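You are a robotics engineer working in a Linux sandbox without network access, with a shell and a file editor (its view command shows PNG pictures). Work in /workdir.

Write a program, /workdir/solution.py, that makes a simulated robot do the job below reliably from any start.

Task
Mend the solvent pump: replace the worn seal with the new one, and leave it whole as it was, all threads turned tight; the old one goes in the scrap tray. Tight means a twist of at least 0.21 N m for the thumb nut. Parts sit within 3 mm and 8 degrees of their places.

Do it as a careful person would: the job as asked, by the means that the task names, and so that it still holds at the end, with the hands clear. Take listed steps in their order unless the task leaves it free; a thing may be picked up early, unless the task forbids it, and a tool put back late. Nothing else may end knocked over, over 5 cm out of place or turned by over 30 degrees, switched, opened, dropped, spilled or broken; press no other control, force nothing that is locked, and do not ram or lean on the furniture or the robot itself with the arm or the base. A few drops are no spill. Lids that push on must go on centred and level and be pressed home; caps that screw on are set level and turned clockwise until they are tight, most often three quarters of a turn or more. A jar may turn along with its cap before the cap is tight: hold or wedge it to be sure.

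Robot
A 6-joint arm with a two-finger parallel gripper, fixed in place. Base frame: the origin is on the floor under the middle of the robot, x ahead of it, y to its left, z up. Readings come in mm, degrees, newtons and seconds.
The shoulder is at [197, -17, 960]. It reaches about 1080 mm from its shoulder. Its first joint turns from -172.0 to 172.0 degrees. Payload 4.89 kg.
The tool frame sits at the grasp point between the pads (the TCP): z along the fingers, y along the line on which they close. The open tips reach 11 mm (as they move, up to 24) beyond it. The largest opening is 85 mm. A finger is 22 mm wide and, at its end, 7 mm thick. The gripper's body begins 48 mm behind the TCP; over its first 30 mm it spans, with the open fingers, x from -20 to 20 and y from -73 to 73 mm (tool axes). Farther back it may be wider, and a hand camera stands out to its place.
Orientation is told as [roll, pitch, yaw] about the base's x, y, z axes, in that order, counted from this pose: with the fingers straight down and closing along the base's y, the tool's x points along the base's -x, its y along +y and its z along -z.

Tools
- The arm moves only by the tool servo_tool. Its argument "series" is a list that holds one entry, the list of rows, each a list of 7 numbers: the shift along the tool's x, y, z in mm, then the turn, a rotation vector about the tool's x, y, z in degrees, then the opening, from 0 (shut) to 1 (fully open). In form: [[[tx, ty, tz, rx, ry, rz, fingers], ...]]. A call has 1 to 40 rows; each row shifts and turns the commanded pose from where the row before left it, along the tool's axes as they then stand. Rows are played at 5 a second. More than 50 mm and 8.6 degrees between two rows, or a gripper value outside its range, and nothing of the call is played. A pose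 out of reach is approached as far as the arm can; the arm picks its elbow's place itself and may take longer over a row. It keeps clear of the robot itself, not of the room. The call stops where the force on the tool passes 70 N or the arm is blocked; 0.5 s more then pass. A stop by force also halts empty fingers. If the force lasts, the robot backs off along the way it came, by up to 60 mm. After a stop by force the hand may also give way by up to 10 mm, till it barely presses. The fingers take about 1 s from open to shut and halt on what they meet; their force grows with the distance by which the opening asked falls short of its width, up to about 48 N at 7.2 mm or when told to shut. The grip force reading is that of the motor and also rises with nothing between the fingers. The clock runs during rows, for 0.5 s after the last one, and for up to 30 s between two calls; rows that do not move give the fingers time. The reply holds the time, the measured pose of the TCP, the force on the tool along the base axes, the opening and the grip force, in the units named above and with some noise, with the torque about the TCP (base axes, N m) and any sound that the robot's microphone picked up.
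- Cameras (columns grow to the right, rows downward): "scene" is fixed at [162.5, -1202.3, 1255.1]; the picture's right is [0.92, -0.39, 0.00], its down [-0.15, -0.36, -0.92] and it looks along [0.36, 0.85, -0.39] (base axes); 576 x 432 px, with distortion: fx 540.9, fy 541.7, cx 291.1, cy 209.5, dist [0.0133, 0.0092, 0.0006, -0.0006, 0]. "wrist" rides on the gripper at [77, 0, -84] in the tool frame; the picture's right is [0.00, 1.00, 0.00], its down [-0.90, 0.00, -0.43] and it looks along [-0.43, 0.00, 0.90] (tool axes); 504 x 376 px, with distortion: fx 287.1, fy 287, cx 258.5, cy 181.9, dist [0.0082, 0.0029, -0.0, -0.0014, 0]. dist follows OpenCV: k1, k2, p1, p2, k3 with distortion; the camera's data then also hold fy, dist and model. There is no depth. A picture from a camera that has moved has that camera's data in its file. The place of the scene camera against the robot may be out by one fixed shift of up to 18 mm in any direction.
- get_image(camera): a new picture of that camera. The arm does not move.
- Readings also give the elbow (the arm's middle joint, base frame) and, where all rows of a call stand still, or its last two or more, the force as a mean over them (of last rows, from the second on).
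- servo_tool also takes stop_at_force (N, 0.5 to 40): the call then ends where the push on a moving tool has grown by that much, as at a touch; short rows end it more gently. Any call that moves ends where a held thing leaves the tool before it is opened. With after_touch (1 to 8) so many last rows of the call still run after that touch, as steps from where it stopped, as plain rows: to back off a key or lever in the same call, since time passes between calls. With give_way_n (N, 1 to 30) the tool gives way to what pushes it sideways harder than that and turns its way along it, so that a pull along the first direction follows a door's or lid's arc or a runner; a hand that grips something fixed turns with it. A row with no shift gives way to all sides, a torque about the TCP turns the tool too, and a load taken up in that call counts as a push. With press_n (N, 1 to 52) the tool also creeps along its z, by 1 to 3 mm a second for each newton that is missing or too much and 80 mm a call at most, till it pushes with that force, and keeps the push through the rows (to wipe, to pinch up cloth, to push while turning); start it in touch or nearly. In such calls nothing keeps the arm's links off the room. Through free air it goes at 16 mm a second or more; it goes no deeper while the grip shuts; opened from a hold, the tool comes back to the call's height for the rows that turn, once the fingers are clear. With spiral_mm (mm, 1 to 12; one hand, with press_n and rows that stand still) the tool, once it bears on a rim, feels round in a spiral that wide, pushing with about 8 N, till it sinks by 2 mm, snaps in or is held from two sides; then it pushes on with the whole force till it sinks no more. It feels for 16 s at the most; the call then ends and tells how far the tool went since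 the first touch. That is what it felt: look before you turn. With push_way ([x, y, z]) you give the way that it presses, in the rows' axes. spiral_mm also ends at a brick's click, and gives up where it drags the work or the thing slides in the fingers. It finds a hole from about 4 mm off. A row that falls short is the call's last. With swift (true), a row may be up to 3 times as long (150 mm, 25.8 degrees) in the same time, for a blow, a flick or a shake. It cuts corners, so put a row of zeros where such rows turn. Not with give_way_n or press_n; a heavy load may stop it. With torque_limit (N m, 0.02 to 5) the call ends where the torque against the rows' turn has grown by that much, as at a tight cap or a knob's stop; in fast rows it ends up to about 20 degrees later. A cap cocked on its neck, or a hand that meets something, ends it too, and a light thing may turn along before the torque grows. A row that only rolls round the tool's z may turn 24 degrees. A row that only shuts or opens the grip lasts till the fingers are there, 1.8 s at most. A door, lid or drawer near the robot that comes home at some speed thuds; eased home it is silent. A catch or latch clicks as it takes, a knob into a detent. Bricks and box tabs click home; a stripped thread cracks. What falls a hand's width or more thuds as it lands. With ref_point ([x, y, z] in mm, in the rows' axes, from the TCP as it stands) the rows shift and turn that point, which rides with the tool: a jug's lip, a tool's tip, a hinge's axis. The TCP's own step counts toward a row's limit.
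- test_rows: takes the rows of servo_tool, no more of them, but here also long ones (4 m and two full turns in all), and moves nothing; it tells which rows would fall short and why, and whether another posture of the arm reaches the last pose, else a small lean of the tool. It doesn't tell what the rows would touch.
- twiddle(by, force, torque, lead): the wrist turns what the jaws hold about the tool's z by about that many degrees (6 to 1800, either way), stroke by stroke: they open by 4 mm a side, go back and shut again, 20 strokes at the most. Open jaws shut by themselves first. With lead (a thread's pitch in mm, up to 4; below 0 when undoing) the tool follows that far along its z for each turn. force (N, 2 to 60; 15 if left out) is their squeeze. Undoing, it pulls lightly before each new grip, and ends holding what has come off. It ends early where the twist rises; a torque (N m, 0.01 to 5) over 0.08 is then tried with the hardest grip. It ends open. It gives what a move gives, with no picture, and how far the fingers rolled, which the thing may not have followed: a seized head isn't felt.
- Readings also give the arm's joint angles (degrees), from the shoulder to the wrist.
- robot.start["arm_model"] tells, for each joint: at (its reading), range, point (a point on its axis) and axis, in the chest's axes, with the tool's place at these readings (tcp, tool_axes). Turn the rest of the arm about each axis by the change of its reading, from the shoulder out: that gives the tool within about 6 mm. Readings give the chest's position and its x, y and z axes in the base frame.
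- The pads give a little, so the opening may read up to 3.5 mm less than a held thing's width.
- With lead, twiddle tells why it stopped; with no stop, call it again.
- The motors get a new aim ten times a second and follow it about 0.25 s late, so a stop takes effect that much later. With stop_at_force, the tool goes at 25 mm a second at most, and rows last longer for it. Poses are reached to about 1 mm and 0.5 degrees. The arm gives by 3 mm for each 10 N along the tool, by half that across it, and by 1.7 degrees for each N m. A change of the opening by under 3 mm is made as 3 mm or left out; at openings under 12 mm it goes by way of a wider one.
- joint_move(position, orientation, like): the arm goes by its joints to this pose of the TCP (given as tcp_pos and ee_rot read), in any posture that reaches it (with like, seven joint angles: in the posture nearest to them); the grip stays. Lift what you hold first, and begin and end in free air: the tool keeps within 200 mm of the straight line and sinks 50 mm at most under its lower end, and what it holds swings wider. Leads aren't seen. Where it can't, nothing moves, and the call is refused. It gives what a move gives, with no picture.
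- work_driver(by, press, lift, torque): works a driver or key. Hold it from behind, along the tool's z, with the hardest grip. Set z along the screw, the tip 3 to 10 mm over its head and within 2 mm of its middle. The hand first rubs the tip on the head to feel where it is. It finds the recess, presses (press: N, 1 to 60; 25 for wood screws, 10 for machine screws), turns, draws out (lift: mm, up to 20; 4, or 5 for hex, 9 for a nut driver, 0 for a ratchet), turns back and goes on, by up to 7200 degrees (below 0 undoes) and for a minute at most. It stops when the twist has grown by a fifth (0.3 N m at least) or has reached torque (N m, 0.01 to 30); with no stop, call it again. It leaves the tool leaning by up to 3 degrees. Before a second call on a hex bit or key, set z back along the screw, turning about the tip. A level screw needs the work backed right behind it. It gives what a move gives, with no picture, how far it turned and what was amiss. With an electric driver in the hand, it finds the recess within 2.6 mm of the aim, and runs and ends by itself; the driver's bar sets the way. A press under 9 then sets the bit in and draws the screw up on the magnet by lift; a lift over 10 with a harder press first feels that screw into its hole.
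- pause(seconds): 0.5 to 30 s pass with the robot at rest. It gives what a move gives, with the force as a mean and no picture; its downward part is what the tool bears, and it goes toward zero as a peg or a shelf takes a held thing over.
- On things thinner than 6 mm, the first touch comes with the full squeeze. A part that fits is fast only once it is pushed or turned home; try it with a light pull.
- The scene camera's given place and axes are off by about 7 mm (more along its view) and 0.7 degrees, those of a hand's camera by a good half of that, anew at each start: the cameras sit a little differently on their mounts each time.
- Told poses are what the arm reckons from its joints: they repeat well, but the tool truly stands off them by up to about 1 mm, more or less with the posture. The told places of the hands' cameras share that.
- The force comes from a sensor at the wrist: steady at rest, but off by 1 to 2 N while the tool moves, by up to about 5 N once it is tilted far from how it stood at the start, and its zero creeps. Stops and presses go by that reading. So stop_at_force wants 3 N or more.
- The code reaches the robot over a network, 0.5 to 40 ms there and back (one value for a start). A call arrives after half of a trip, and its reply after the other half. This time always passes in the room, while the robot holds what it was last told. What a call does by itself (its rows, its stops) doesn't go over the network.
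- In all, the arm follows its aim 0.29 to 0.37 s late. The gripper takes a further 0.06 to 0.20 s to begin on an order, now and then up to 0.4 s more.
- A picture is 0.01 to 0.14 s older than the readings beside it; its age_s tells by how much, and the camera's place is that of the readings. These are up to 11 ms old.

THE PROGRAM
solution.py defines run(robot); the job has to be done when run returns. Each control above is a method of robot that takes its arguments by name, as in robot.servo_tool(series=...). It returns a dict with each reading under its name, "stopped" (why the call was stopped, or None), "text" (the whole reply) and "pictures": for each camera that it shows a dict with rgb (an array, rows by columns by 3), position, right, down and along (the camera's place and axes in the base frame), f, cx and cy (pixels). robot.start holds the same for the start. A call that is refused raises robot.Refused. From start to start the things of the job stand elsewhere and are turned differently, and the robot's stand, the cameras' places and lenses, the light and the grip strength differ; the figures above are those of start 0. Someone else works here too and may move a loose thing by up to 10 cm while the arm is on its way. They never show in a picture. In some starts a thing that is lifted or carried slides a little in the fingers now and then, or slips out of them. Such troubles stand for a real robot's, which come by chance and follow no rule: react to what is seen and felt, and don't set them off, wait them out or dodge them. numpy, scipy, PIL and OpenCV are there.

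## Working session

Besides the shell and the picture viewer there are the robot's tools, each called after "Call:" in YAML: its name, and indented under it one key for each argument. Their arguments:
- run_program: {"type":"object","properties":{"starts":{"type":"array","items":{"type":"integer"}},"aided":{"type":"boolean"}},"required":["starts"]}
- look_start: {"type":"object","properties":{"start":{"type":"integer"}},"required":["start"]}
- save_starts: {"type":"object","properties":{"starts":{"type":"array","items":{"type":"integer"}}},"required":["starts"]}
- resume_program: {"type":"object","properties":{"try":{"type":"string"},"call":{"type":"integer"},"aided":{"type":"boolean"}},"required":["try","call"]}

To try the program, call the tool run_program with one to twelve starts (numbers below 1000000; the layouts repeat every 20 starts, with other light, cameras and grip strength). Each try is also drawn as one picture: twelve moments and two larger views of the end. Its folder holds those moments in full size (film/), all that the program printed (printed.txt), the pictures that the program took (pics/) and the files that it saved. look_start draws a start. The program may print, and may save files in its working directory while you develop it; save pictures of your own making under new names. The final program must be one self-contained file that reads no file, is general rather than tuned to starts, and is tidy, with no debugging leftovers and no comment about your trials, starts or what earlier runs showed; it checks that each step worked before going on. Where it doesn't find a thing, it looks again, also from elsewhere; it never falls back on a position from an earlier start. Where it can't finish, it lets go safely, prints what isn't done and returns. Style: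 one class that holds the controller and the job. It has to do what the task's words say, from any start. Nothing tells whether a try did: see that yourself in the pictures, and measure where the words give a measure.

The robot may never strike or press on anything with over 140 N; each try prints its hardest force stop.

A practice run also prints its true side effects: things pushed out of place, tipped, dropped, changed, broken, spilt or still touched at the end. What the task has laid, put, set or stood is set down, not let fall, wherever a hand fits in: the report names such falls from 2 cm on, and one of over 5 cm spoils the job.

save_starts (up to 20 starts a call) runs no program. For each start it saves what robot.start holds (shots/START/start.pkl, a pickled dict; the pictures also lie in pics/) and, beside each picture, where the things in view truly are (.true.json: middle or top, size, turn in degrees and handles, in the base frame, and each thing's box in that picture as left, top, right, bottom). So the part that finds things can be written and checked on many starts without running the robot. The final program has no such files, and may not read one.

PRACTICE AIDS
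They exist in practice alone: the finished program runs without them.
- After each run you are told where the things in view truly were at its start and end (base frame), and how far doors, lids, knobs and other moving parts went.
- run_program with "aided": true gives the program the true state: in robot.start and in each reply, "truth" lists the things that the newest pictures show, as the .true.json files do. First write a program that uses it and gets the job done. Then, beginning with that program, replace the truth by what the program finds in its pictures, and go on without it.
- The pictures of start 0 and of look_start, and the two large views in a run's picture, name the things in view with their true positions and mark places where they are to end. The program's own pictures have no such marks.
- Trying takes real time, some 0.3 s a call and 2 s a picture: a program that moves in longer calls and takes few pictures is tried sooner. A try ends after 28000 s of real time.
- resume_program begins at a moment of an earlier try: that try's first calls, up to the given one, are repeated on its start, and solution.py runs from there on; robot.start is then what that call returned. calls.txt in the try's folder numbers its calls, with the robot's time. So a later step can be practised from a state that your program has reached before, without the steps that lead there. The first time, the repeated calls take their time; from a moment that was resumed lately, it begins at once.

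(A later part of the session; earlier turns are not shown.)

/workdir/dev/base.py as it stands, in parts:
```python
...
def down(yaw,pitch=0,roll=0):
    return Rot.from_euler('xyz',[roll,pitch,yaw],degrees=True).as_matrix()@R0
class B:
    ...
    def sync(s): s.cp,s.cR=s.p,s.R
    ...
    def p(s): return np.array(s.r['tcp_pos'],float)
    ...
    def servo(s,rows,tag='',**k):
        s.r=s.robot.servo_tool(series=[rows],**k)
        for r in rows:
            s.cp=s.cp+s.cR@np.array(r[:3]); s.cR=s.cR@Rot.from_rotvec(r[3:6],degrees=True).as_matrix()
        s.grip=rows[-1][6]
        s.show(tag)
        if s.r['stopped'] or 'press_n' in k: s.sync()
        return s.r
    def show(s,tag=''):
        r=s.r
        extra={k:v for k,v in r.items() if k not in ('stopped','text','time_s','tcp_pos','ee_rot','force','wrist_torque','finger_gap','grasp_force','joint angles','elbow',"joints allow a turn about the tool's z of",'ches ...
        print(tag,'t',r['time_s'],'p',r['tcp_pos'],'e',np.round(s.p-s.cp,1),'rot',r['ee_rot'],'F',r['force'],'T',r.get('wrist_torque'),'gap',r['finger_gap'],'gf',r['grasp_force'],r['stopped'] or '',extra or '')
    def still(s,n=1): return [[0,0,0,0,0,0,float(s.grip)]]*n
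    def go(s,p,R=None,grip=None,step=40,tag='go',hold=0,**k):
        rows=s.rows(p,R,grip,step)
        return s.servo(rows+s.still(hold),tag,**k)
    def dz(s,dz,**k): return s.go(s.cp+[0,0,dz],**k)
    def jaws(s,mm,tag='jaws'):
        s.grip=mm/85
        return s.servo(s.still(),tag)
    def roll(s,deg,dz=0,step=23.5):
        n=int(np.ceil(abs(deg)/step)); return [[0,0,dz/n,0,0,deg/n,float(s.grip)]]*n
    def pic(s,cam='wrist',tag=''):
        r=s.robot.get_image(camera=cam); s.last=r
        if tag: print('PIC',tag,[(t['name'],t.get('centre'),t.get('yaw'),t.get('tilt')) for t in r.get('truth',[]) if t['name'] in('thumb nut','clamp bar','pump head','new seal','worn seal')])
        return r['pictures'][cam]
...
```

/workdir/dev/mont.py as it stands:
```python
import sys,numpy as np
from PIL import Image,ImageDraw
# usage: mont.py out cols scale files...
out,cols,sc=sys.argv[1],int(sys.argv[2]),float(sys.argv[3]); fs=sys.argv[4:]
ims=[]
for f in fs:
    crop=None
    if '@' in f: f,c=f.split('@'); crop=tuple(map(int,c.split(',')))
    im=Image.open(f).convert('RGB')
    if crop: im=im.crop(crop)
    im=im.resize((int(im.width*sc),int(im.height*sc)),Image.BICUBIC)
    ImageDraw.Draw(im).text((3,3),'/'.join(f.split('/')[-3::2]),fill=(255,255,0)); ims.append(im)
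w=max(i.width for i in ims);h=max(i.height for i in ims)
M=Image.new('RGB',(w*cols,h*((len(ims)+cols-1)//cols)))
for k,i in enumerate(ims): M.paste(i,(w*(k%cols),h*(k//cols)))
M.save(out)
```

```bash
cd /workdir; ls runs/006_start0/pics/*wrist.png | wc -l; python3 dev/mont.py /tmp/m.png 4 1.0 $(ls runs/006_start0/pics/*wrist.png | sed -n '2,4p;8,20p')
```

```text
21
```

View /tmp/m.png

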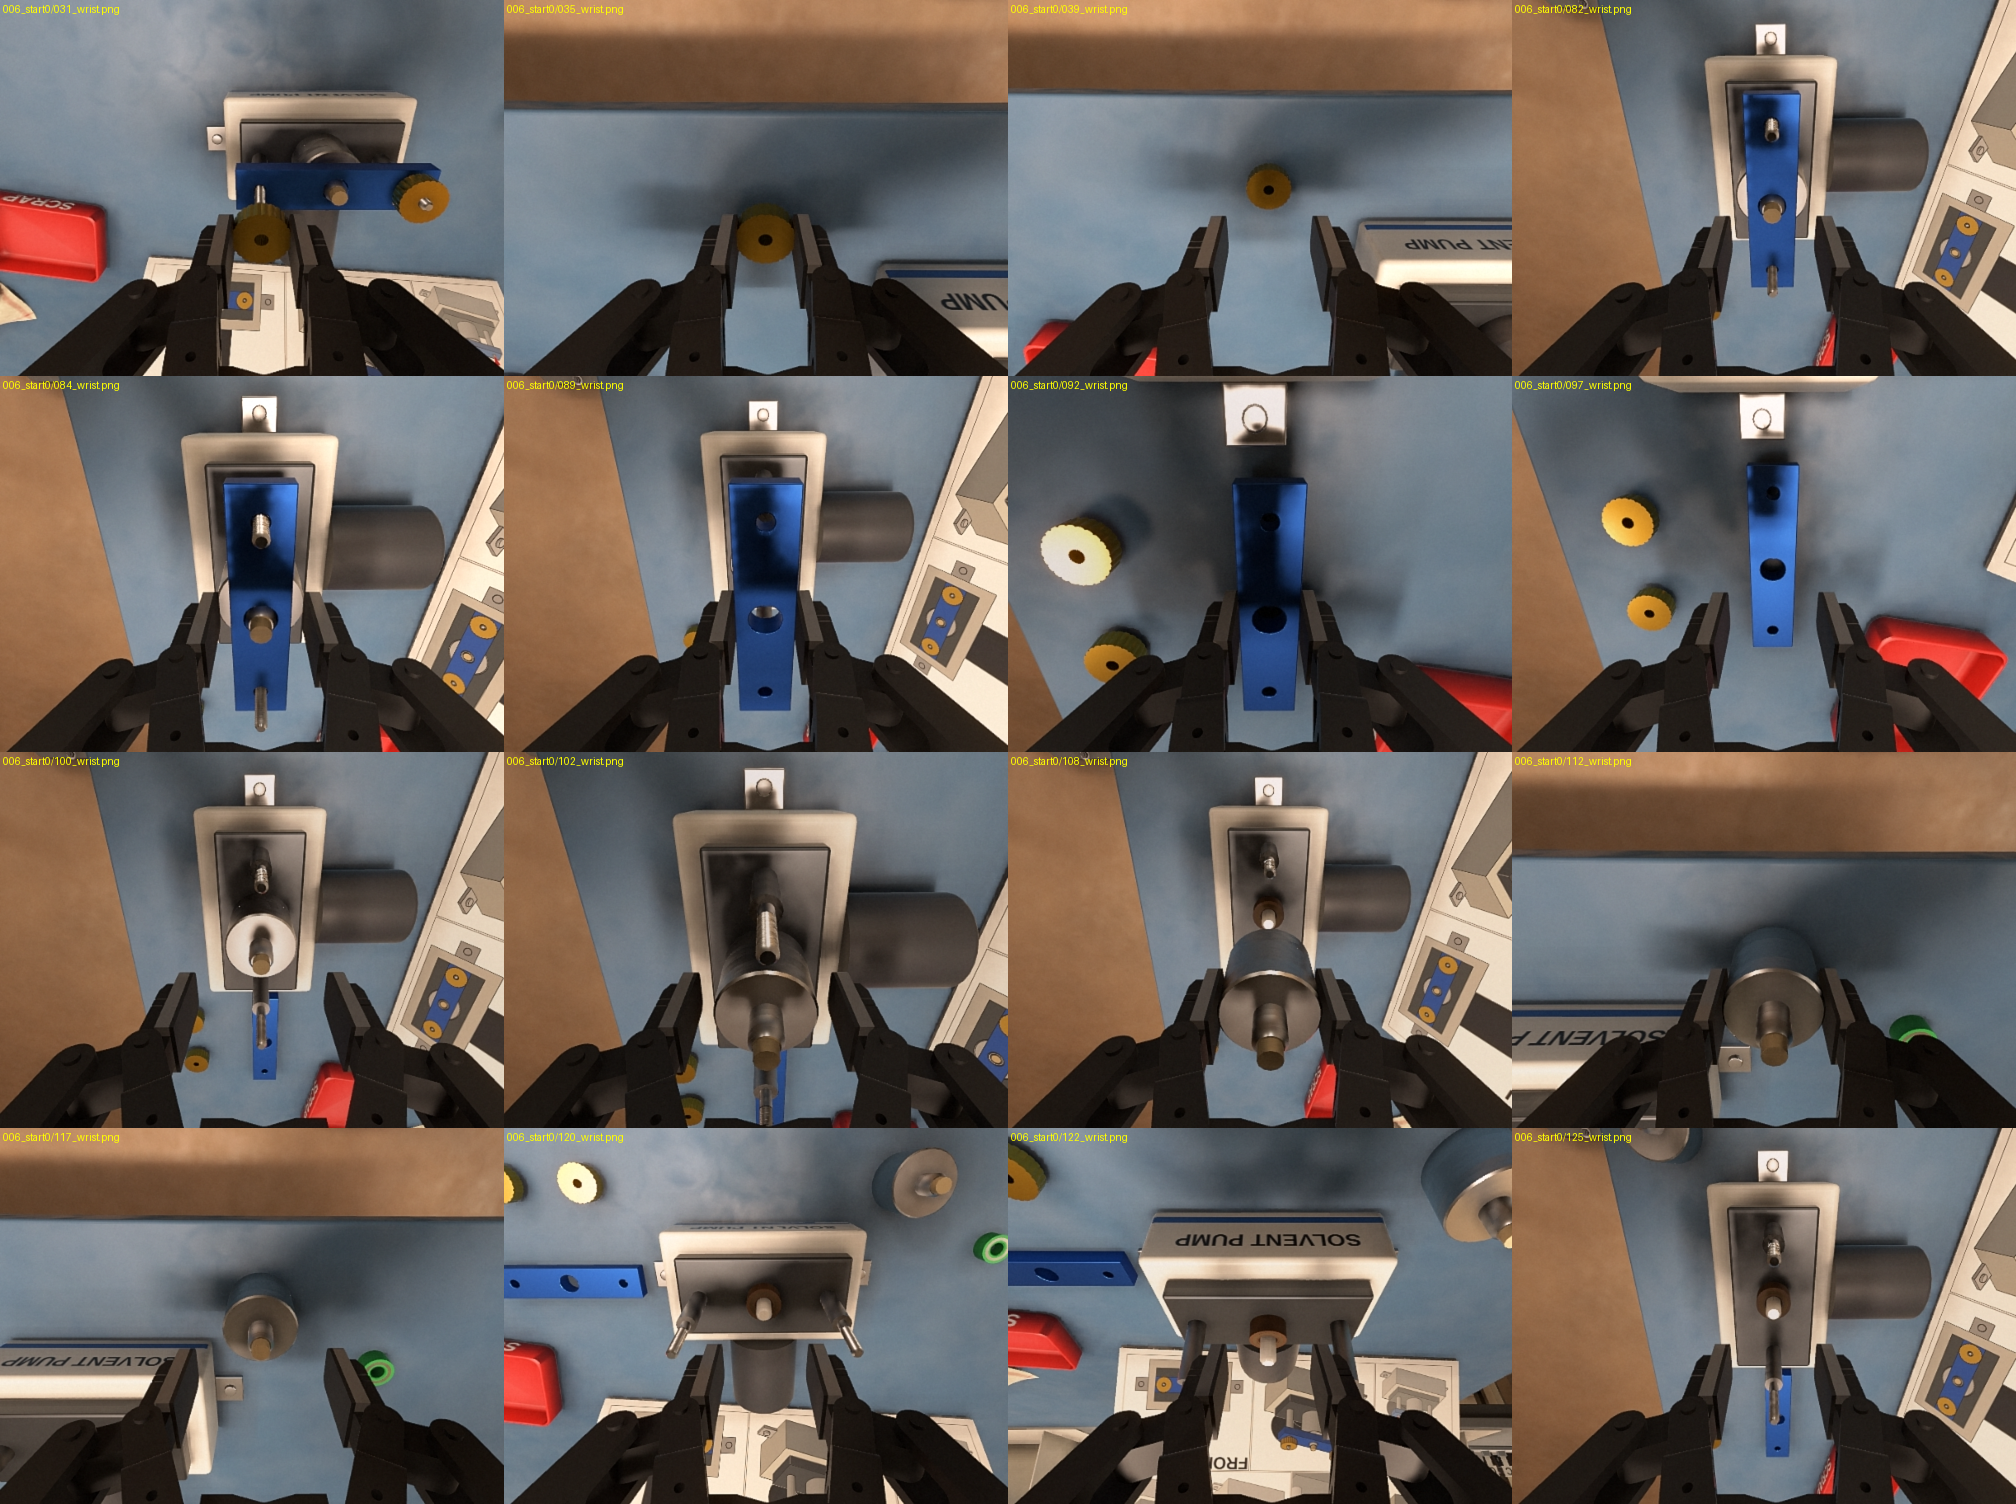

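```bash
cd /workdir; python3 - <<'E'
s=open('dev/base.py').read()
s=s.replace("        if s.r['stopped'] or 'press_n' in k: s.sync()\n","        if s.r['stopped'] or 'press_n' in k: s.sync()\n        elif np.linalg.norm(s.r['force'][:2])<2 and abs(s.r['force'][2])<4.5: s.cp=s.p+np.clip(s.cp-s.p,-.6,.6)\n")
s=s.replace("if tag: print('PIC',tag,[(t['name'],t.get('centre'),t.get('yaw'),t.get('tilt')) for t in r.get('truth',[]) if t['name'] in('thumb nut','clamp bar','pump head','new seal','worn seal')])","if tag: print('PIC',tag,[(t['name'],*t.get('centre'),t.get('yaw'),t.get('tilt')) for t in r.get('truth',[]) if t['name'] in('thumb nut','clamp bar','pump head','new seal','worn seal') and tag.split()[0] in t['name']])")
open('dev/base.py','w').write(s)
E
cat > dev/e5.py <<'E'
def seat(b,xy,z0,z1,tag):
    b.go([*xy,z0],hold=2,tag='above'); b.pic(tag=tag)
    for i in range(4):
        b.go([*xy,z1],step=2,stop_at_force=5,tag='down')
        if not b.r['stopped'] or b.p[2]<z1+5: break
        b.servo(b.still(3),press_n=10,spiral_mm=4,tag='spiral')
    b.servo(b.still(5),press_n=12,tag='press')
    b.servo(b.still(5),press_n=25,tag='press')
    b.pic(tag=tag)
def run(robot):
    b=B(robot,40)
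    P=[515,-400]
    b.go([*P,825.5],down(-90),hold=1); b.pic(tag='seal')
    b.jaws(20); 
    for i in range(5): b.dz(2,hold=2,tag='pull')
    b.dz(35,step=10); b.pic(tag='seal')
    b.go([*P,910]); b.go([624,-678,910],down(-11)); b.go([624,-678,780],hold=1); b.pic(tag='seal')
    b.dz(-15,step=2,stop_at_force=4,tag='touch'); b.jaws(36); b.dz(50); b.pic(tag='seal')
    b.go([624,-678,920]); b.go([492,-202,920],down(0),grip=42); b.go([492,-202,810],hold=1); b.pic(tag='new')
    b.go([492,-202,765.5],hold=1); b.jaws(20); b.dz(20); b.pic(tag='new')
    b.go([492,-202,920]); b.go([*P,920],down(-90))
    seat(b,P,865,822,'new'); b.jaws(38); b.go([*P,920]); b.pic(tag='new')
    b.go([440,-290,920],down(0),grip=60); b.go([440,-290,780],hold=1); b.jaws(36); b.go([440,-290,925]); b.go([*P,925],down(-87))
    seat(b,P,880,837,'head'); b.jaws(58); b.go([*P,920]); b.pic(tag='head')
    b.go([520,-571,920],down(-90),grip=42); b.go([520,-571,765.5],hold=1); b.jaws(20); b.go([520,-571,915]); b.go([*P,915])
    seat(b,P,906,862,'bar'); b.jaws(40); b.go([*P,920]); b.pic(tag='bar')
    b.go([440,-601,920],down(0),grip=42); b.go([440,-601,765.5],hold=1); b.jaws(22); b.go([440,-601,915]); b.go([515,-447,915])
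    b.go([515,-447,906],hold=2); b.pic(tag='nut')
E
cat dev/base.py dev/e5.py > solution.py
```

```text
(no output)
```

Call:
resume_program:
  try: "runs/006_start0"
  call: 102
  aided: true

```text
start 0: the program ran to its end; ended at 299 s after 72 calls; force stops 0; side effects: pm nut0 is still touched; picture: runs/007_start0/film.png
truly, at the start (base frame, mm): new seal middle [492.0, -202.0, 746.0], turned -154.0 degrees; pump head middle [515.0, -400.0, 831.0], turned -90.0 degrees; clamp bar middle [515.0, -400.0, 846.0], turned -90.0 degrees; thumb nut middle [515.0, -353.0, 860.0], turned -90.0 degrees; thumb nut middle [515.0, -447.0, 860.0], turned -90.0 degrees; scrap top [624.0, -678.0, 744.0], turned -101.0 degrees
truly, at the end (base frame, mm): new seal middle [515.0, -400.0, 806.0], turned 117.0 degrees; pump head middle [433.0, -309.0, 771.0], turned -14.0 degrees; clamp bar middle [515.0, -401.0, 846.0], turned -90.0 degrees; thumb nut middle [515.0, -447.0, 888.0], turned -47.0 degrees; thumb nut middle [440.0, -539.0, 747.0], turned -44.0 degrees; worn seal middle [624.0, -679.0, 750.0], turned -11.0 degrees; scrap top [624.0, -678.0, 744.0], turned -101.0 degrees; pump leaflet middle [771.0, -374.0, 873.0], turned -95.0 degrees; scrap tray middle [624.0, -678.0, 752.0], turned -101.0 degrees
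, 0.3, -1.3] T [-0.05, 0.02, -0.03] gap 28.1 gf 47.4  
above t 277.2 p [515.5, -400.0, 905.5] e [ 0.5  0.  -0.5] rot [-0.1, 0.2, -90.2] F [-0.4, -0.3, -0.8] T [0.06, -0.05, 0.01] gap 28.1 gf 47.4  {'mean force': [-0.38, -0.18, -0.9]}
PIC bar [('clamp bar', 515.0, -401.0, 887.0, -90.0, 0)]
down t 282.4 p [515.1, -400.1, 864.9] e [ 0.1 -0.1  2.9] rot [-0.1, 0.2, -90.2] F [-0.7, 0.1, 0.8] T [-0.13, -0.15, 0.01] gap 28.1 gf 47.0 stopped in row 22: the force on the tool changed by as much as was asked; the commanded pose now lies on the row's line, as far along as the tool got {'stopped in row 22': "the force on the tool changed by as much as was asked; the commanded pose now lies on the row's line, as far along as the tool got"}
press t 284.0 p [515.2, -400.2, 864.9] e [ 0.1 -0.1  0. ] rot [-0.1, 0.2, -90.2] F [-1.9, 1.6, 11.5] T [0.25, -0.03, -0.02] gap 28.1 gf 47.8  {'mean force': [-1.84, 1.74, 9.94]}
press t 285.6 p [515.2, -400.3, 864.8] e [ 0.  -0.1 -0.1] rot [0.0, 0.1, -90.2] F [-4.0, 4.7, 23.6] T [0.26, 0.05, 0.0] gap 28.1 gf 47.0  {'mean force': [-3.68, 4.33, 21.89]}
PIC bar [('clamp bar', 515.0, -401.0, 846.0, -90.0, 0)]
jaws t 287.1 p [516.0, -400.3, 864.7] e [ 0.8  0.  -0.1] rot [-0.1, 0.2, -90.2] F [0.5, 0.1, -0.3] T [-0.02, 0.08, 0.0] gap 40.6 gf 0.0  {'mean force': [0.2, 0.03, -0.12]}
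go t 288.1 p [514.6, -399.6, 909.6] e [ -0.4   0.4 -10.4] rot [0.0, 0.2, -90.2] F [-0.2, 0.3, 0.4] T [-0.05, -0.04, -0.02] gap 40.6 gf 0.1  
PIC bar [('clamp bar', 515.0, -401.0, 846.0, -90.0, 0)]
go t 291.1 p [440.6, -601.1, 918.6] e [ 0.6 -0.1 -1.4] rot [0.1, 0.1, 0.4] F [-0.2, 0.5, 0.1] T [-0.07, -0.02, 0.0] gap 40.6 gf 0.0  
go t 292.7 p [439.6, -601.1, 765.1] e [-0.4 -0.1 -0.4] rot [0.0, 0.1, 0.2] F [-0.1, 0.4, 0.0] T [-0.07, -0.02, -0.01] gap 40.6 gf 0.1  
jaws t 294.7 p [439.7, -601.2, 765.2] e [-0.3 -0.2 -0.3] rot [0.0, 0.1, 0.2] F [-0.1, 0.5, 0.0] T [-0.08, -0.01, 0.0] gap 27.3 gf 27.9  {'mean force': [-0.18, 0.31, 0.15]}
go t 296.1 p [440.3, -600.6, 915.1] e [0.3 0.4 0.1] rot [0.1, 0.2, 0.2] F [-0.1, -0.1, -1.4] T [0.01, 0.01, -0.03] gap 27.3 gf 27.7  
go t 297.7 p [514.5, -447.0, 915.4] e [-0.5 -0.   0.4] rot [0.0, 0.1, 0.2] F [-0.1, -0.5, -0.8] T [0.08, -0.01, -0.02] gap 27.3 gf 27.4  
go t 298.9 p [514.4, -447.0, 906.3] e [-0.6  0.   0.3] rot [0.0, 0.1, 0.2] F [0.0, -0.5, -0.6] T [0.06, 0.01, 0.0] gap 27.3 gf 27.7  {'mean force': [0.04, -0.29, -0.98]}
PIC nut [('thumb nut', 515.0, -447.0, 888.0, -47.0, 1), ('thumb nut', 440.0, -539.0, 747.0, -44.0, 0)]
```

```bash
cd /workdir; ls runs; cat runs/007*/printed.txt | grep -v '^go' | cut -c1-260 | sed 's/stopped in row/SR/; s/the force on the tool changed by as much as you asked//' | head -90
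```

```text
002_start1
003_start0
004_start0
005_start0
006_start0
007_start0
PIC seal [('new seal', 492.0, -202.0, 746.0, -154.0, 0), ('worn seal', 515.0, -400.0, 806.0, -90.0, 0)]
jaws t 200.0 p [515.0, -400.5, 825.8] e [ 0.  -0.5  0.3] rot [0.2, 0.0, -90.0] F [-1.1, -0.4, -0.1] T [0.0, -0.09, 0.01] gap 22.6 gf 17.9  {'mean force': [-1.1, -0.33, -0.03]}
pull t 201.2 p [515.1, -400.6, 827.6] e [ 0.1 -0.6  0.1] rot [0.2, 0.0, -90.0] F [-0.7, 0.2, 0.2] T [-0.04, -0.06, 0.0] gap 22.6 gf 17.7  {'mean force': [-0.73, 0.13, 0.01]}
pull t 202.4 p [514.8, -400.5, 829.9] e [-0.2 -0.5  0.4] rot [0.2, 0.0, -90.0] F [0.4, -0.1, -0.4] T [0.0, 0.07, 0.01] gap 22.6 gf 17.7  {'mean force': [0.19, 0.03, -0.52]}
pull t 203.6 p [514.8, -400.4, 832.0] e [-0.2 -0.4  0.5] rot [0.2, 0.0, -90.0] F [0.0, -0.2, -0.5] T [0.03, 0.0, 0.0] gap 22.6 gf 18.0  {'mean force': [0.15, -0.22, -0.33]}
pull t 204.8 p [515.0, -400.3, 833.5] e [ 0.  -0.3  0. ] rot [0.2, 0.0, -90.0] F [-0.4, -0.6, -0.3] T [0.06, -0.04, -0.01] gap 22.6 gf 18.0  {'mean force': [-0.27, -0.41, -0.39]}
pull t 206.0 p [515.1, -400.4, 835.4] e [ 0.1 -0.4 -0.1] rot [0.2, 0.0, -90.0] F [-0.2, -0.5, -0.2] T [0.03, -0.01, -0.01] gap 22.6 gf 17.9  {'mean force': [-0.03, -0.61, -0.36]}
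PIC seal [('new seal', 492.0, -202.0, 746.0, -154.0, 0), ('worn seal', 515.0, -399.0, 851.0, -90.0, 0)]
PIC seal [('new seal', 492.0, -202.0, 746.0, -154.0, 0), ('worn seal', 624.0, -679.0, 761.0, -11.0, 1)]
touch t 214.5 p [624.1, -678.9, 770.1] e [ 0.1 -0.3  4.8] rot [-0.1, -0.5, -11.3] F [-0.2, 0.1, 0.3] T [-0.04, -0.01, 0.01] gap 22.6 gf 17.9 SR 8: the force on the tool changed by as much as was asked; the commanded pose now lies on the row's line,
jaws t 215.7 p [624.1, -678.9, 770.1] e [0. 0. 0.] rot [-0.1, -0.5, -11.3] F [-0.2, 0.1, 0.2] T [-0.02, -0.02, 0.01] gap 36.3 gf 0.2  {'mean force': [-0.14, 0.14, 0.24]}
PIC seal [('new seal', 492.0, -202.0, 746.0, -154.0, 0), ('worn seal', 624.0, -679.0, 750.0, -11.0, 0)]
PIC new [('new seal', 492.0, -202.0, 746.0, -154.0, 0)]
jaws t 225.8 p [491.5, -202.8, 765.3] e [-0.5 -0.6 -0.2] rot [-0.1, 0.2, 0.3] F [-0.1, 0.0, 0.1] T [0.0, -0.02, 0.01] gap 23.8 gf 18.1  {'mean force': [-0.2, -0.1, -0.05]}
PIC new [('new seal', 492.0, -203.0, 766.0, -154.0, 0)]
above t 232.4 p [516.0, -399.8, 865.3] e [1.  0.2 0.3] rot [-0.2, -0.1, -89.7] F [0.4, -0.2, -0.1] T [0.01, 0.06, 0.01] gap 23.8 gf 18.2  {'mean force': [0.37, -0.37, -0.27]}
PIC new [('new seal', 516.0, -400.0, 846.0, 116.0, 0)]
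down t 237.4 p [515.0, -399.6, 825.2] e [-0.   0.4  3.2] rot [-0.2, -0.1, -89.7] F [0.1, 0.1, 0.7] T [-0.02, 0.03, 0.01] gap 23.8 gf 18.0 SR 22: the force on the tool changed by as much as was asked; the commanded pose now lies on the row's line, a
press t 239.0 p [515.0, -400.0, 824.2] e [ 0.  -0.4 -1. ] rot [-0.1, -0.2, -89.7] F [-1.6, 1.9, 10.8] T [0.01, 0.02, -0.04] gap 23.8 gf 18.2  {'mean force': [-1.31, 1.74, 9.6]}
press t 240.6 p [515.1, -400.1, 823.9] e [ 0.1 -0.1 -0.3] rot [0.0, -0.1, -89.7] F [-3.7, 4.5, 23.8] T [0.17, 0.07, -0.02] gap 23.8 gf 18.5  {'mean force': [-3.58, 4.43, 22.65]}
PIC new [('new seal', 515.0, -400.0, 806.0, 117.0, 0)]
jaws t 242.3 p [515.9, -400.3, 824.1] e [ 0.8 -0.2  0.2] rot [-0.1, 0.0, -89.6] F [-0.7, 0.2, 0.5] T [-0.03, -0.09, 0.02] gap 37.8 gf 0.1  {'mean force': [-0.74, 0.09, 0.61]}
PIC new [('new seal', 515.0, -400.0, 806.0, 117.0, 0)]
jaws t 250.1 p [439.9, -289.7, 779.7] e [-0.1  0.3 -0.3] rot [0.1, 0.5, -0.3] F [0.2, -0.3, -0.3] T [0.0, 0.01, 0.0] gap 44.1 gf 47.0  {'mean force': [0.26, -0.11, -0.05]}
above t 255.6 p [515.0, -400.2, 879.7] e [ 0.  -0.2 -0.3] rot [-0.1, 0.1, -86.7] F [-0.4, 0.4, 0.3] T [-0.06, -0.04, 0.0] gap 36.3 gf 0.0  {'mean force': [-0.18, 0.16, 0.09]}
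PIC head [('pump head', 433.0, -309.0, 771.0, -14.0, 0)]
down t 260.6 p [515.1, -400.3, 836.2] e [ 0.1 -0.3 -0.8] rot [-0.1, 0.1, -86.7] F [-0.2, 0.5, 0.4] T [-0.08, 0.0, -0.01] gap 36.3 gf 0.1  
press t 262.9 p [515.8, -400.3, 822.1] e [  0.8  -0.3 -14.7] rot [0.1, -0.1, -86.9] F [-0.6, 1.6, 13.7] T [0.09, -0.03, 0.07] gap 37.4 gf 3.7  {'mean force': [-1.37, 1.7, 9.98]}
press t 264.5 p [515.8, -400.3, 822.6] e [0.  0.  0.5] rot [0.1, -0.2, -86.9] F [-1.9, 4.4, 25.2] T [0.13, 0.09, -0.02] gap 34.3 gf 4.3  {'mean force': [-2.1, 4.4, 23.82]}
PIC head [('pump head', 433.0, -309.0, 771.0, -14.0, 0)]
jaws t 266.6 p [515.9, -400.3, 823.2] e [0.1 0.  0.6] rot [0.0, -0.1, -86.9] F [-0.1, 0.6, -0.1] T [-0.09, -0.01, 0.02] gap 58.1 gf 0.2  {'mean force': [-0.08, 0.5, 0.17]}
PIC head [('pump head', 433.0, -309.0, 771.0, -14.0, 0)]
jaws t 273.0 p [519.5, -569.9, 764.7] e [-0.5  0.6 -0.4] rot [-0.1, 0.2, -90.2] F [-0.5, 0.6, 1.2] T [0.04, 0.0, 0.01] gap 28.1 gf 46.9  {'mean force': [-0.14, 0.09, 0.18]}
above t 277.2 p [515.5, -400.0, 905.5] e [ 0.5  0.  -0.5] rot [-0.1, 0.2, -90.2] F [-0.4, -0.3, -0.8] T [0.06, -0.05, 0.01] gap 28.1 gf 47.4  {'mean force': [-0.38, -0.18, -0.9]}
PIC bar [('clamp bar', 515.0, -401.0, 887.0, -90.0, 0)]
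down t 282.4 p [515.1, -400.1, 864.9] e [ 0.1 -0.1  2.9] rot [-0.1, 0.2, -90.2] F [-0.7, 0.1, 0.8] T [-0.13, -0.15, 0.01] gap 28.1 gf 47.0 SR 22: the force on the tool changed by as much as was asked; the commanded pose now lies on the row's line, 
press t 284.0 p [515.2, -400.2, 864.9] e [ 0.1 -0.1  0. ] rot [-0.1, 0.2, -90.2] F [-1.9, 1.6, 11.5] T [0.25, -0.03, -0.02] gap 28.1 gf 47.8  {'mean force': [-1.84, 1.74, 9.94]}
press t 285.6 p [515.2, -400.3, 864.8] e [ 0.  -0.1 -0.1] rot [0.0, 0.1, -90.2] F [-4.0, 4.7, 23.6] T [0.26, 0.05, 0.0] gap 28.1 gf 47.0  {'mean force': [-3.68, 4.33, 21.89]}
PIC bar [('clamp bar', 515.0, -401.0, 846.0, -90.0, 0)]
jaws t 287.1 p [516.0, -400.3, 864.7] e [ 0.8  0.  -0.1] rot [-0.1, 0.2, -90.2] F [0.5, 0.1, -0.3] T [-0.02, 0.08, 0.0] gap 40.6 gf 0.0  {'mean force': [0.2, 0.03, -0.12]}
PIC bar [('clamp bar', 515.0, -401.0, 846.0, -90.0, 0)]
jaws t 294.7 p [439.7, -601.2, 765.2] e [-0.3 -0.2 -0.3] rot [0.0, 0.1, 0.2] F [-0.1, 0.5, 0.0] T [-0.08, -0.01, 0.0] gap 27.3 gf 27.9  {'mean force': [-0.18, 0.31, 0.15]}
PIC nut [('thumb nut', 515.0, -447.0, 888.0, -47.0, 1), ('thumb nut', 440.0, -539.0, 747.0, -44.0, 0)]
```

```bash
cd /workdir; grep -n -A6 "t 250.1" runs/007*/printed.txt | cut -c1-400; grep "t 288.1" runs/007*/printed.txt | cut -c1-400
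```

```text
40:jaws t 250.1 p [439.9, -289.7, 779.7] e [-0.1  0.3 -0.3] rot [0.1, 0.5, -0.3] F [0.2, -0.3, -0.3] T [0.0, 0.01, 0.0] gap 44.1 gf 47.0  {'mean force': [0.26, -0.11, -0.05]}
41-go t 251.4 p [440.7, -290.1, 925.3] e [ 0.7 -0.1  0.3] rot [-0.1, 0.3, -0.3] F [0.0, 0.2, -0.3] T [-0.04, 0.01, -0.01] gap 33.5 gf 0.0 stopped in row 4: the held thing left the tool; the commanded pose is now the measured one {'stopped in row 4': 'the held thing left the tool; the commanded pose is now the measured one'}
42-go t 254.2 p [515.0, -400.2, 925.0] e [ 0.  -0.2 -0. ] rot [-0.2, 0.2, -86.8] F [-0.1, 0.3, -0.7] T [-0.05, 0.0, -0.01] gap 36.3 gf 0.1  
43-above t 255.6 p [515.0, -400.2, 879.7] e [ 0.  -0.2 -0.3] rot [-0.1, 0.1, -86.7] F [-0.4, 0.4, 0.3] T [-0.06, -0.04, 0.0] gap 36.3 gf 0.0  {'mean force': [-0.18, 0.16, 0.09]}
44-PIC head [('pump head', 433.0, -309.0, 771.0, -14.0, 0)]
45-down t 260.6 p [515.1, -400.3, 836.2] e [ 0.1 -0.3 -0.8] rot [-0.1, 0.1, -86.7] F [-0.2, 0.5, 0.4] T [-0.08, 0.0, -0.01] gap 36.3 gf 0.1  
46-press t 262.9 p [515.8, -400.3, 822.1] e [  0.8  -0.3 -14.7] rot [0.1, -0.1, -86.9] F [-0.6, 1.6, 13.7] T [0.09, -0.03, 0.07] gap 37.4 gf 3.7  {'mean force': [-1.37, 1.7, 9.98]}
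go t 288.1 p [514.6, -399.6, 909.6] e [ -0.4   0.4 -10.4] rot [0.0, 0.2, -90.2] F [-0.2, 0.3, 0.4] T [-0.05, -0.04, -0.02] gap 40.6 gf 0.1  
```

```bash
cd /workdir; python3 - <<'E'
s=open('dev/base.py').read()
s=s.replace("if k not in ('stopped',","if not k.startswith('stopped') and k not in ('mean force','stopped',").replace("r['stopped'] or ''","(r['stopped'] or '')[:70]")
open('dev/base.py','w').write(s)
E
cat > dev/e6.py <<'E'
def tol(b,xy,z0,z1,tag,offs,ax):
    for d in offs:
        q=np.array(xy)+d*np.array(ax)
        b.go([*q,z0],hold=2,tag=f'above {tag} {d}')
        b.go([*q,z1],step=2,stop_at_force=4,tag='down')
        if b.r['stopped']:
            b.servo(b.still(3),press_n=8,spiral_mm=4,tag='spiral')
            print(b.r['text'].split('time_s')[0], b.r['text'].split('chest axes')[1][55:])
        b.go([*b.p[:2],z0],step=8,hold=1,tag='up'); b.pic(tag=tag)
def seat(b,xy,z0,z1,tag):
    b.go([*xy,z0],hold=2,tag='above')
    for i in range(4):
        b.go([*xy,z1],step=3,stop_at_force=5,tag='down')
        if not b.r['stopped'] or b.p[2]<z1+5: break
        b.servo(b.still(3),press_n=10,spiral_mm=4,tag='spiral')
    b.pic(tag=tag)
def run(robot):
    b=B(robot,40)
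    P=[515,-400]
    b.go([*P,825.5],down(-90),hold=1)
    b.jaws(20); b.dz(45,step=10)
    b.go([*P,910]); b.go([624,-678,910],down(-11)); b.go([624,-678,775],hold=1)
    b.dz(-15,step=2,stop_at_force=4,tag='touch'); b.jaws(36); b.dz(50)
    b.go([624,-678,920]); b.go([492,-202,920],down(0),grip=42)
    b.go([492,-202,765.5],hold=1); b.jaws(20); b.dz(20)
    b.go([492,-202,920]); b.go([*P,920],down(-90))
    tol(b,P,862,840,'new',[0.8,1.5,2.5],[1,0])
    seat(b,P,862,822,'new'); b.jaws(38); b.go([*P,920]); b.pic(tag='new')
    b.go([440,-290,920],down(0),grip=60); b.go([440,-290,780],hold=1); b.jaws(36); b.go([440,-290,925],step=20,tag='lift'); b.pic(tag='head')
    b.go([*P,925],down(-87))
    tol(b,P,878,843,'head',[0.8,1.5,2.5],[1,0])
    seat(b,P,878,837,'head'); b.jaws(58); b.go([*P,920]); b.pic(tag='head')
    b.go([520,-571,920],down(-90),grip=42); b.go([520,-571,765.5],hold=1); b.jaws(20); b.go([520,-571,915]); b.go([*P,915])
    tol(b,P,904,868,'bar',[0.8,1.5,2.5],[1,0])
    seat(b,P,904,862,'bar'); b.jaws(40); b.go([*P,920]); b.pic(tag='bar')
    N=[515,-447]
    b.go([440,-601,920],down(0),grip=42); b.go([440,-601,765.5],hold=1); b.jaws(22); b.go([440,-601,915]); b.go([*N,915])
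    tol(b,N,904,890,'nut',[0.6,1.2,2.2],[1,0])
    b.servo(b.roll(-168-b.j6),'back')
    seat(b,N,904,881,'nut')
    S=330
    for i in range(8):
        b.servo(b.roll(S,S/360),'stroke',torque_limit=0.15)
        if b.r['stopped']: break
        b.grip=38/85
        b.servo(b.still()+b.roll(-S),'back'); b.pic(tag='nut')
        b.go([*N,max(878.3,884-(i+1)*S/360)],hold=1)
        b.jaws(22)
    for i in range(10):
        b.servo([[0,0,0,0,0,2,b.grip]]+b.still(1),'tight')
        if abs(b.r['wrist_torque'][2])>0.45: break
    b.jaws(38); b.pic(tag='nut')
E
cat dev/base.py dev/e6.py > solution.py
```

```text
(no output)
```

Call:
resume_program:
  try: "runs/006_start0"
  call: 102
  aided: true

```text
start 0: the program ran to its end; ended at 500 s after 159 calls; force stops 0; side effects: none; picture: runs/008_start0/film.png
truly, at the start (base frame, mm): new seal middle [492.0, -202.0, 746.0], turned -154.0 degrees; pump head middle [515.0, -400.0, 831.0], turned -90.0 degrees; clamp bar middle [515.0, -400.0, 846.0], turned -90.0 degrees; thumb nut middle [515.0, -353.0, 860.0], turned -90.0 degrees; thumb nut middle [515.0, -447.0, 860.0], turned -90.0 degrees; scrap top [624.0, -678.0, 744.0], turned -101.0 degrees
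truly, at the end (base frame, mm): pump head middle [515.0, -400.0, 831.0], turned -90.0 degrees; clamp bar middle [515.0, -400.0, 846.0], turned -89.0 degrees; thumb nut middle [515.0, -447.0, 860.0], turned 39.0 degrees; thumb nut middle [440.0, -539.0, 747.0], turned -44.0 degrees; worn seal middle [624.0, -679.0, 750.0], turned -11.0 degrees; scrap top [624.0, -678.0, 744.0], turned -101.0 degrees; pump leaflet middle [771.0, -374.0, 873.0], turned -95.0 degrees; scrap tray middle [624.0, -678.0, 752.0], turned -101.0 degrees
878.0] e [-0.2 -0.2  0.3] rot [0.1, 0.7, 141.0] F [-0.5, -0.1, 2.9] T [0.01, 0.01, 0.02] gap 26.9 gf 27.7  
back t 481.8 p [515.4, -447.1, 877.0] e [ 0.4 -0.1 -0.7] rot [-0.2, 0.6, 111.6] F [-0.4, 0.6, -0.4] T [-0.09, -0.03, -0.02] gap 37.8 gf 0.0  
PIC nut [('thumb nut', 515.0, -447.0, 860.0, -114.0, 0), ('thumb nut', 440.0, -539.0, 747.0, -44.0, 0)]
go t 482.8 p [515.4, -447.1, 878.4] e [ 0.4 -0.1 -0.1] rot [-0.3, 0.6, 111.3] F [-0.5, 0.1, -0.5] T [-0.02, -0.06, -0.02] gap 37.8 gf 0.1  
jaws t 484.0 p [514.7, -447.2, 878.4] e [-0.3 -0.2 -0.1] rot [-0.2, 0.5, 111.3] F [-4.0, 1.1, 0.0] T [-0.04, -0.07, -0.04] gap 26.9 gf 27.7  
stroke t 486.7 p [514.7, -446.5, 877.2] e [-0.3  0.5 -0.4] rot [0.2, -0.3, -86.8] F [-0.5, -0.1, -0.1] T [0.02, 0.01, -0.24] gap 27.3 gf 27.3 stopped in row 11: the torque grew by the amount asked; the commanded  
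tight t 487.7 p [514.8, -446.6, 877.2] e [ 0.1 -0.1  0. ] rot [0.2, -0.4, -88.4] F [-0.5, 1.2, 0.2] T [-0.16, -0.03, 0.17] gap 26.9 gf 26.5  
tight t 488.7 p [514.8, -446.5, 877.2] e [0.1 0.  0. ] rot [0.2, -0.4, -90.1] F [0.2, 0.8, 0.1] T [-0.05, 0.08, 0.17] gap 27.3 gf 27.4  
tight t 489.7 p [514.8, -446.5, 877.2] e [0.1 0.  0. ] rot [0.1, -0.4, -92.5] F [-0.1, 0.7, 0.3] T [-0.04, 0.02, 0.23] gap 27.3 gf 26.8  
tight t 490.7 p [514.8, -446.4, 877.2] e [0.1 0.1 0. ] rot [0.1, -0.4, -94.2] F [-0.6, 1.0, 0.3] T [-0.06, -0.03, 0.22] gap 27.3 gf 27.0  
tight t 491.7 p [514.9, -446.4, 877.2] e [0.2 0.1 0. ] rot [0.1, -0.4, -96.1] F [-0.8, 0.1, -0.7] T [-0.04, -0.14, 0.32] gap 27.3 gf 28.1  
tight t 492.7 p [514.9, -446.3, 877.2] e [0.2 0.2 0. ] rot [0.1, -0.4, -98.3] F [-0.4, 1.1, 0.7] T [-0.08, -0.07, 0.25] gap 27.3 gf 27.8  
tight t 493.7 p [514.9, -446.2, 877.1] e [ 0.2  0.3 -0.1] rot [0.1, -0.4, -100.1] F [-0.5, 0.3, 0.1] T [-0.05, -0.02, 0.28] gap 27.7 gf 28.5  
tight t 494.7 p [515.0, -446.2, 877.0] e [ 0.3  0.3 -0.2] rot [0.0, -0.4, -102.4] F [-0.3, 0.6, 0.6] T [0.05, 0.04, 0.23] gap 27.7 gf 29.2  
tight t 495.7 p [514.9, -446.5, 877.0] e [ 0.2  0.  -0.2] rot [0.0, -0.3, -104.2] F [-0.8, 1.7, 0.6] T [0.06, -0.11, 0.17] gap 27.7 gf 29.2  
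tight t 497.5 p [514.9, -446.5, 876.9] e [ 0.2  0.  -0.3] rot [0.2, -0.3, -106.4] F [-0.1, -0.2, -0.2] T [-0.08, -0.12, 0.15] gap 27.7 gf 29.2  
jaws t 499.6 p [515.0, -446.7, 877.4] e [ 0.3 -0.2  0.2] rot [0.2, -0.3, -106.4] F [-0.3, -0.4, 0.0] T [0.06, -0.03, -0.01] gap 37.4 gf 0.0  
PIC nut [('thumb nut', 515.0, -447.0, 860.0, 39.0, 0), ('thumb nut', 440.0, -539.0, 747.0, -44.0, 0)]
```

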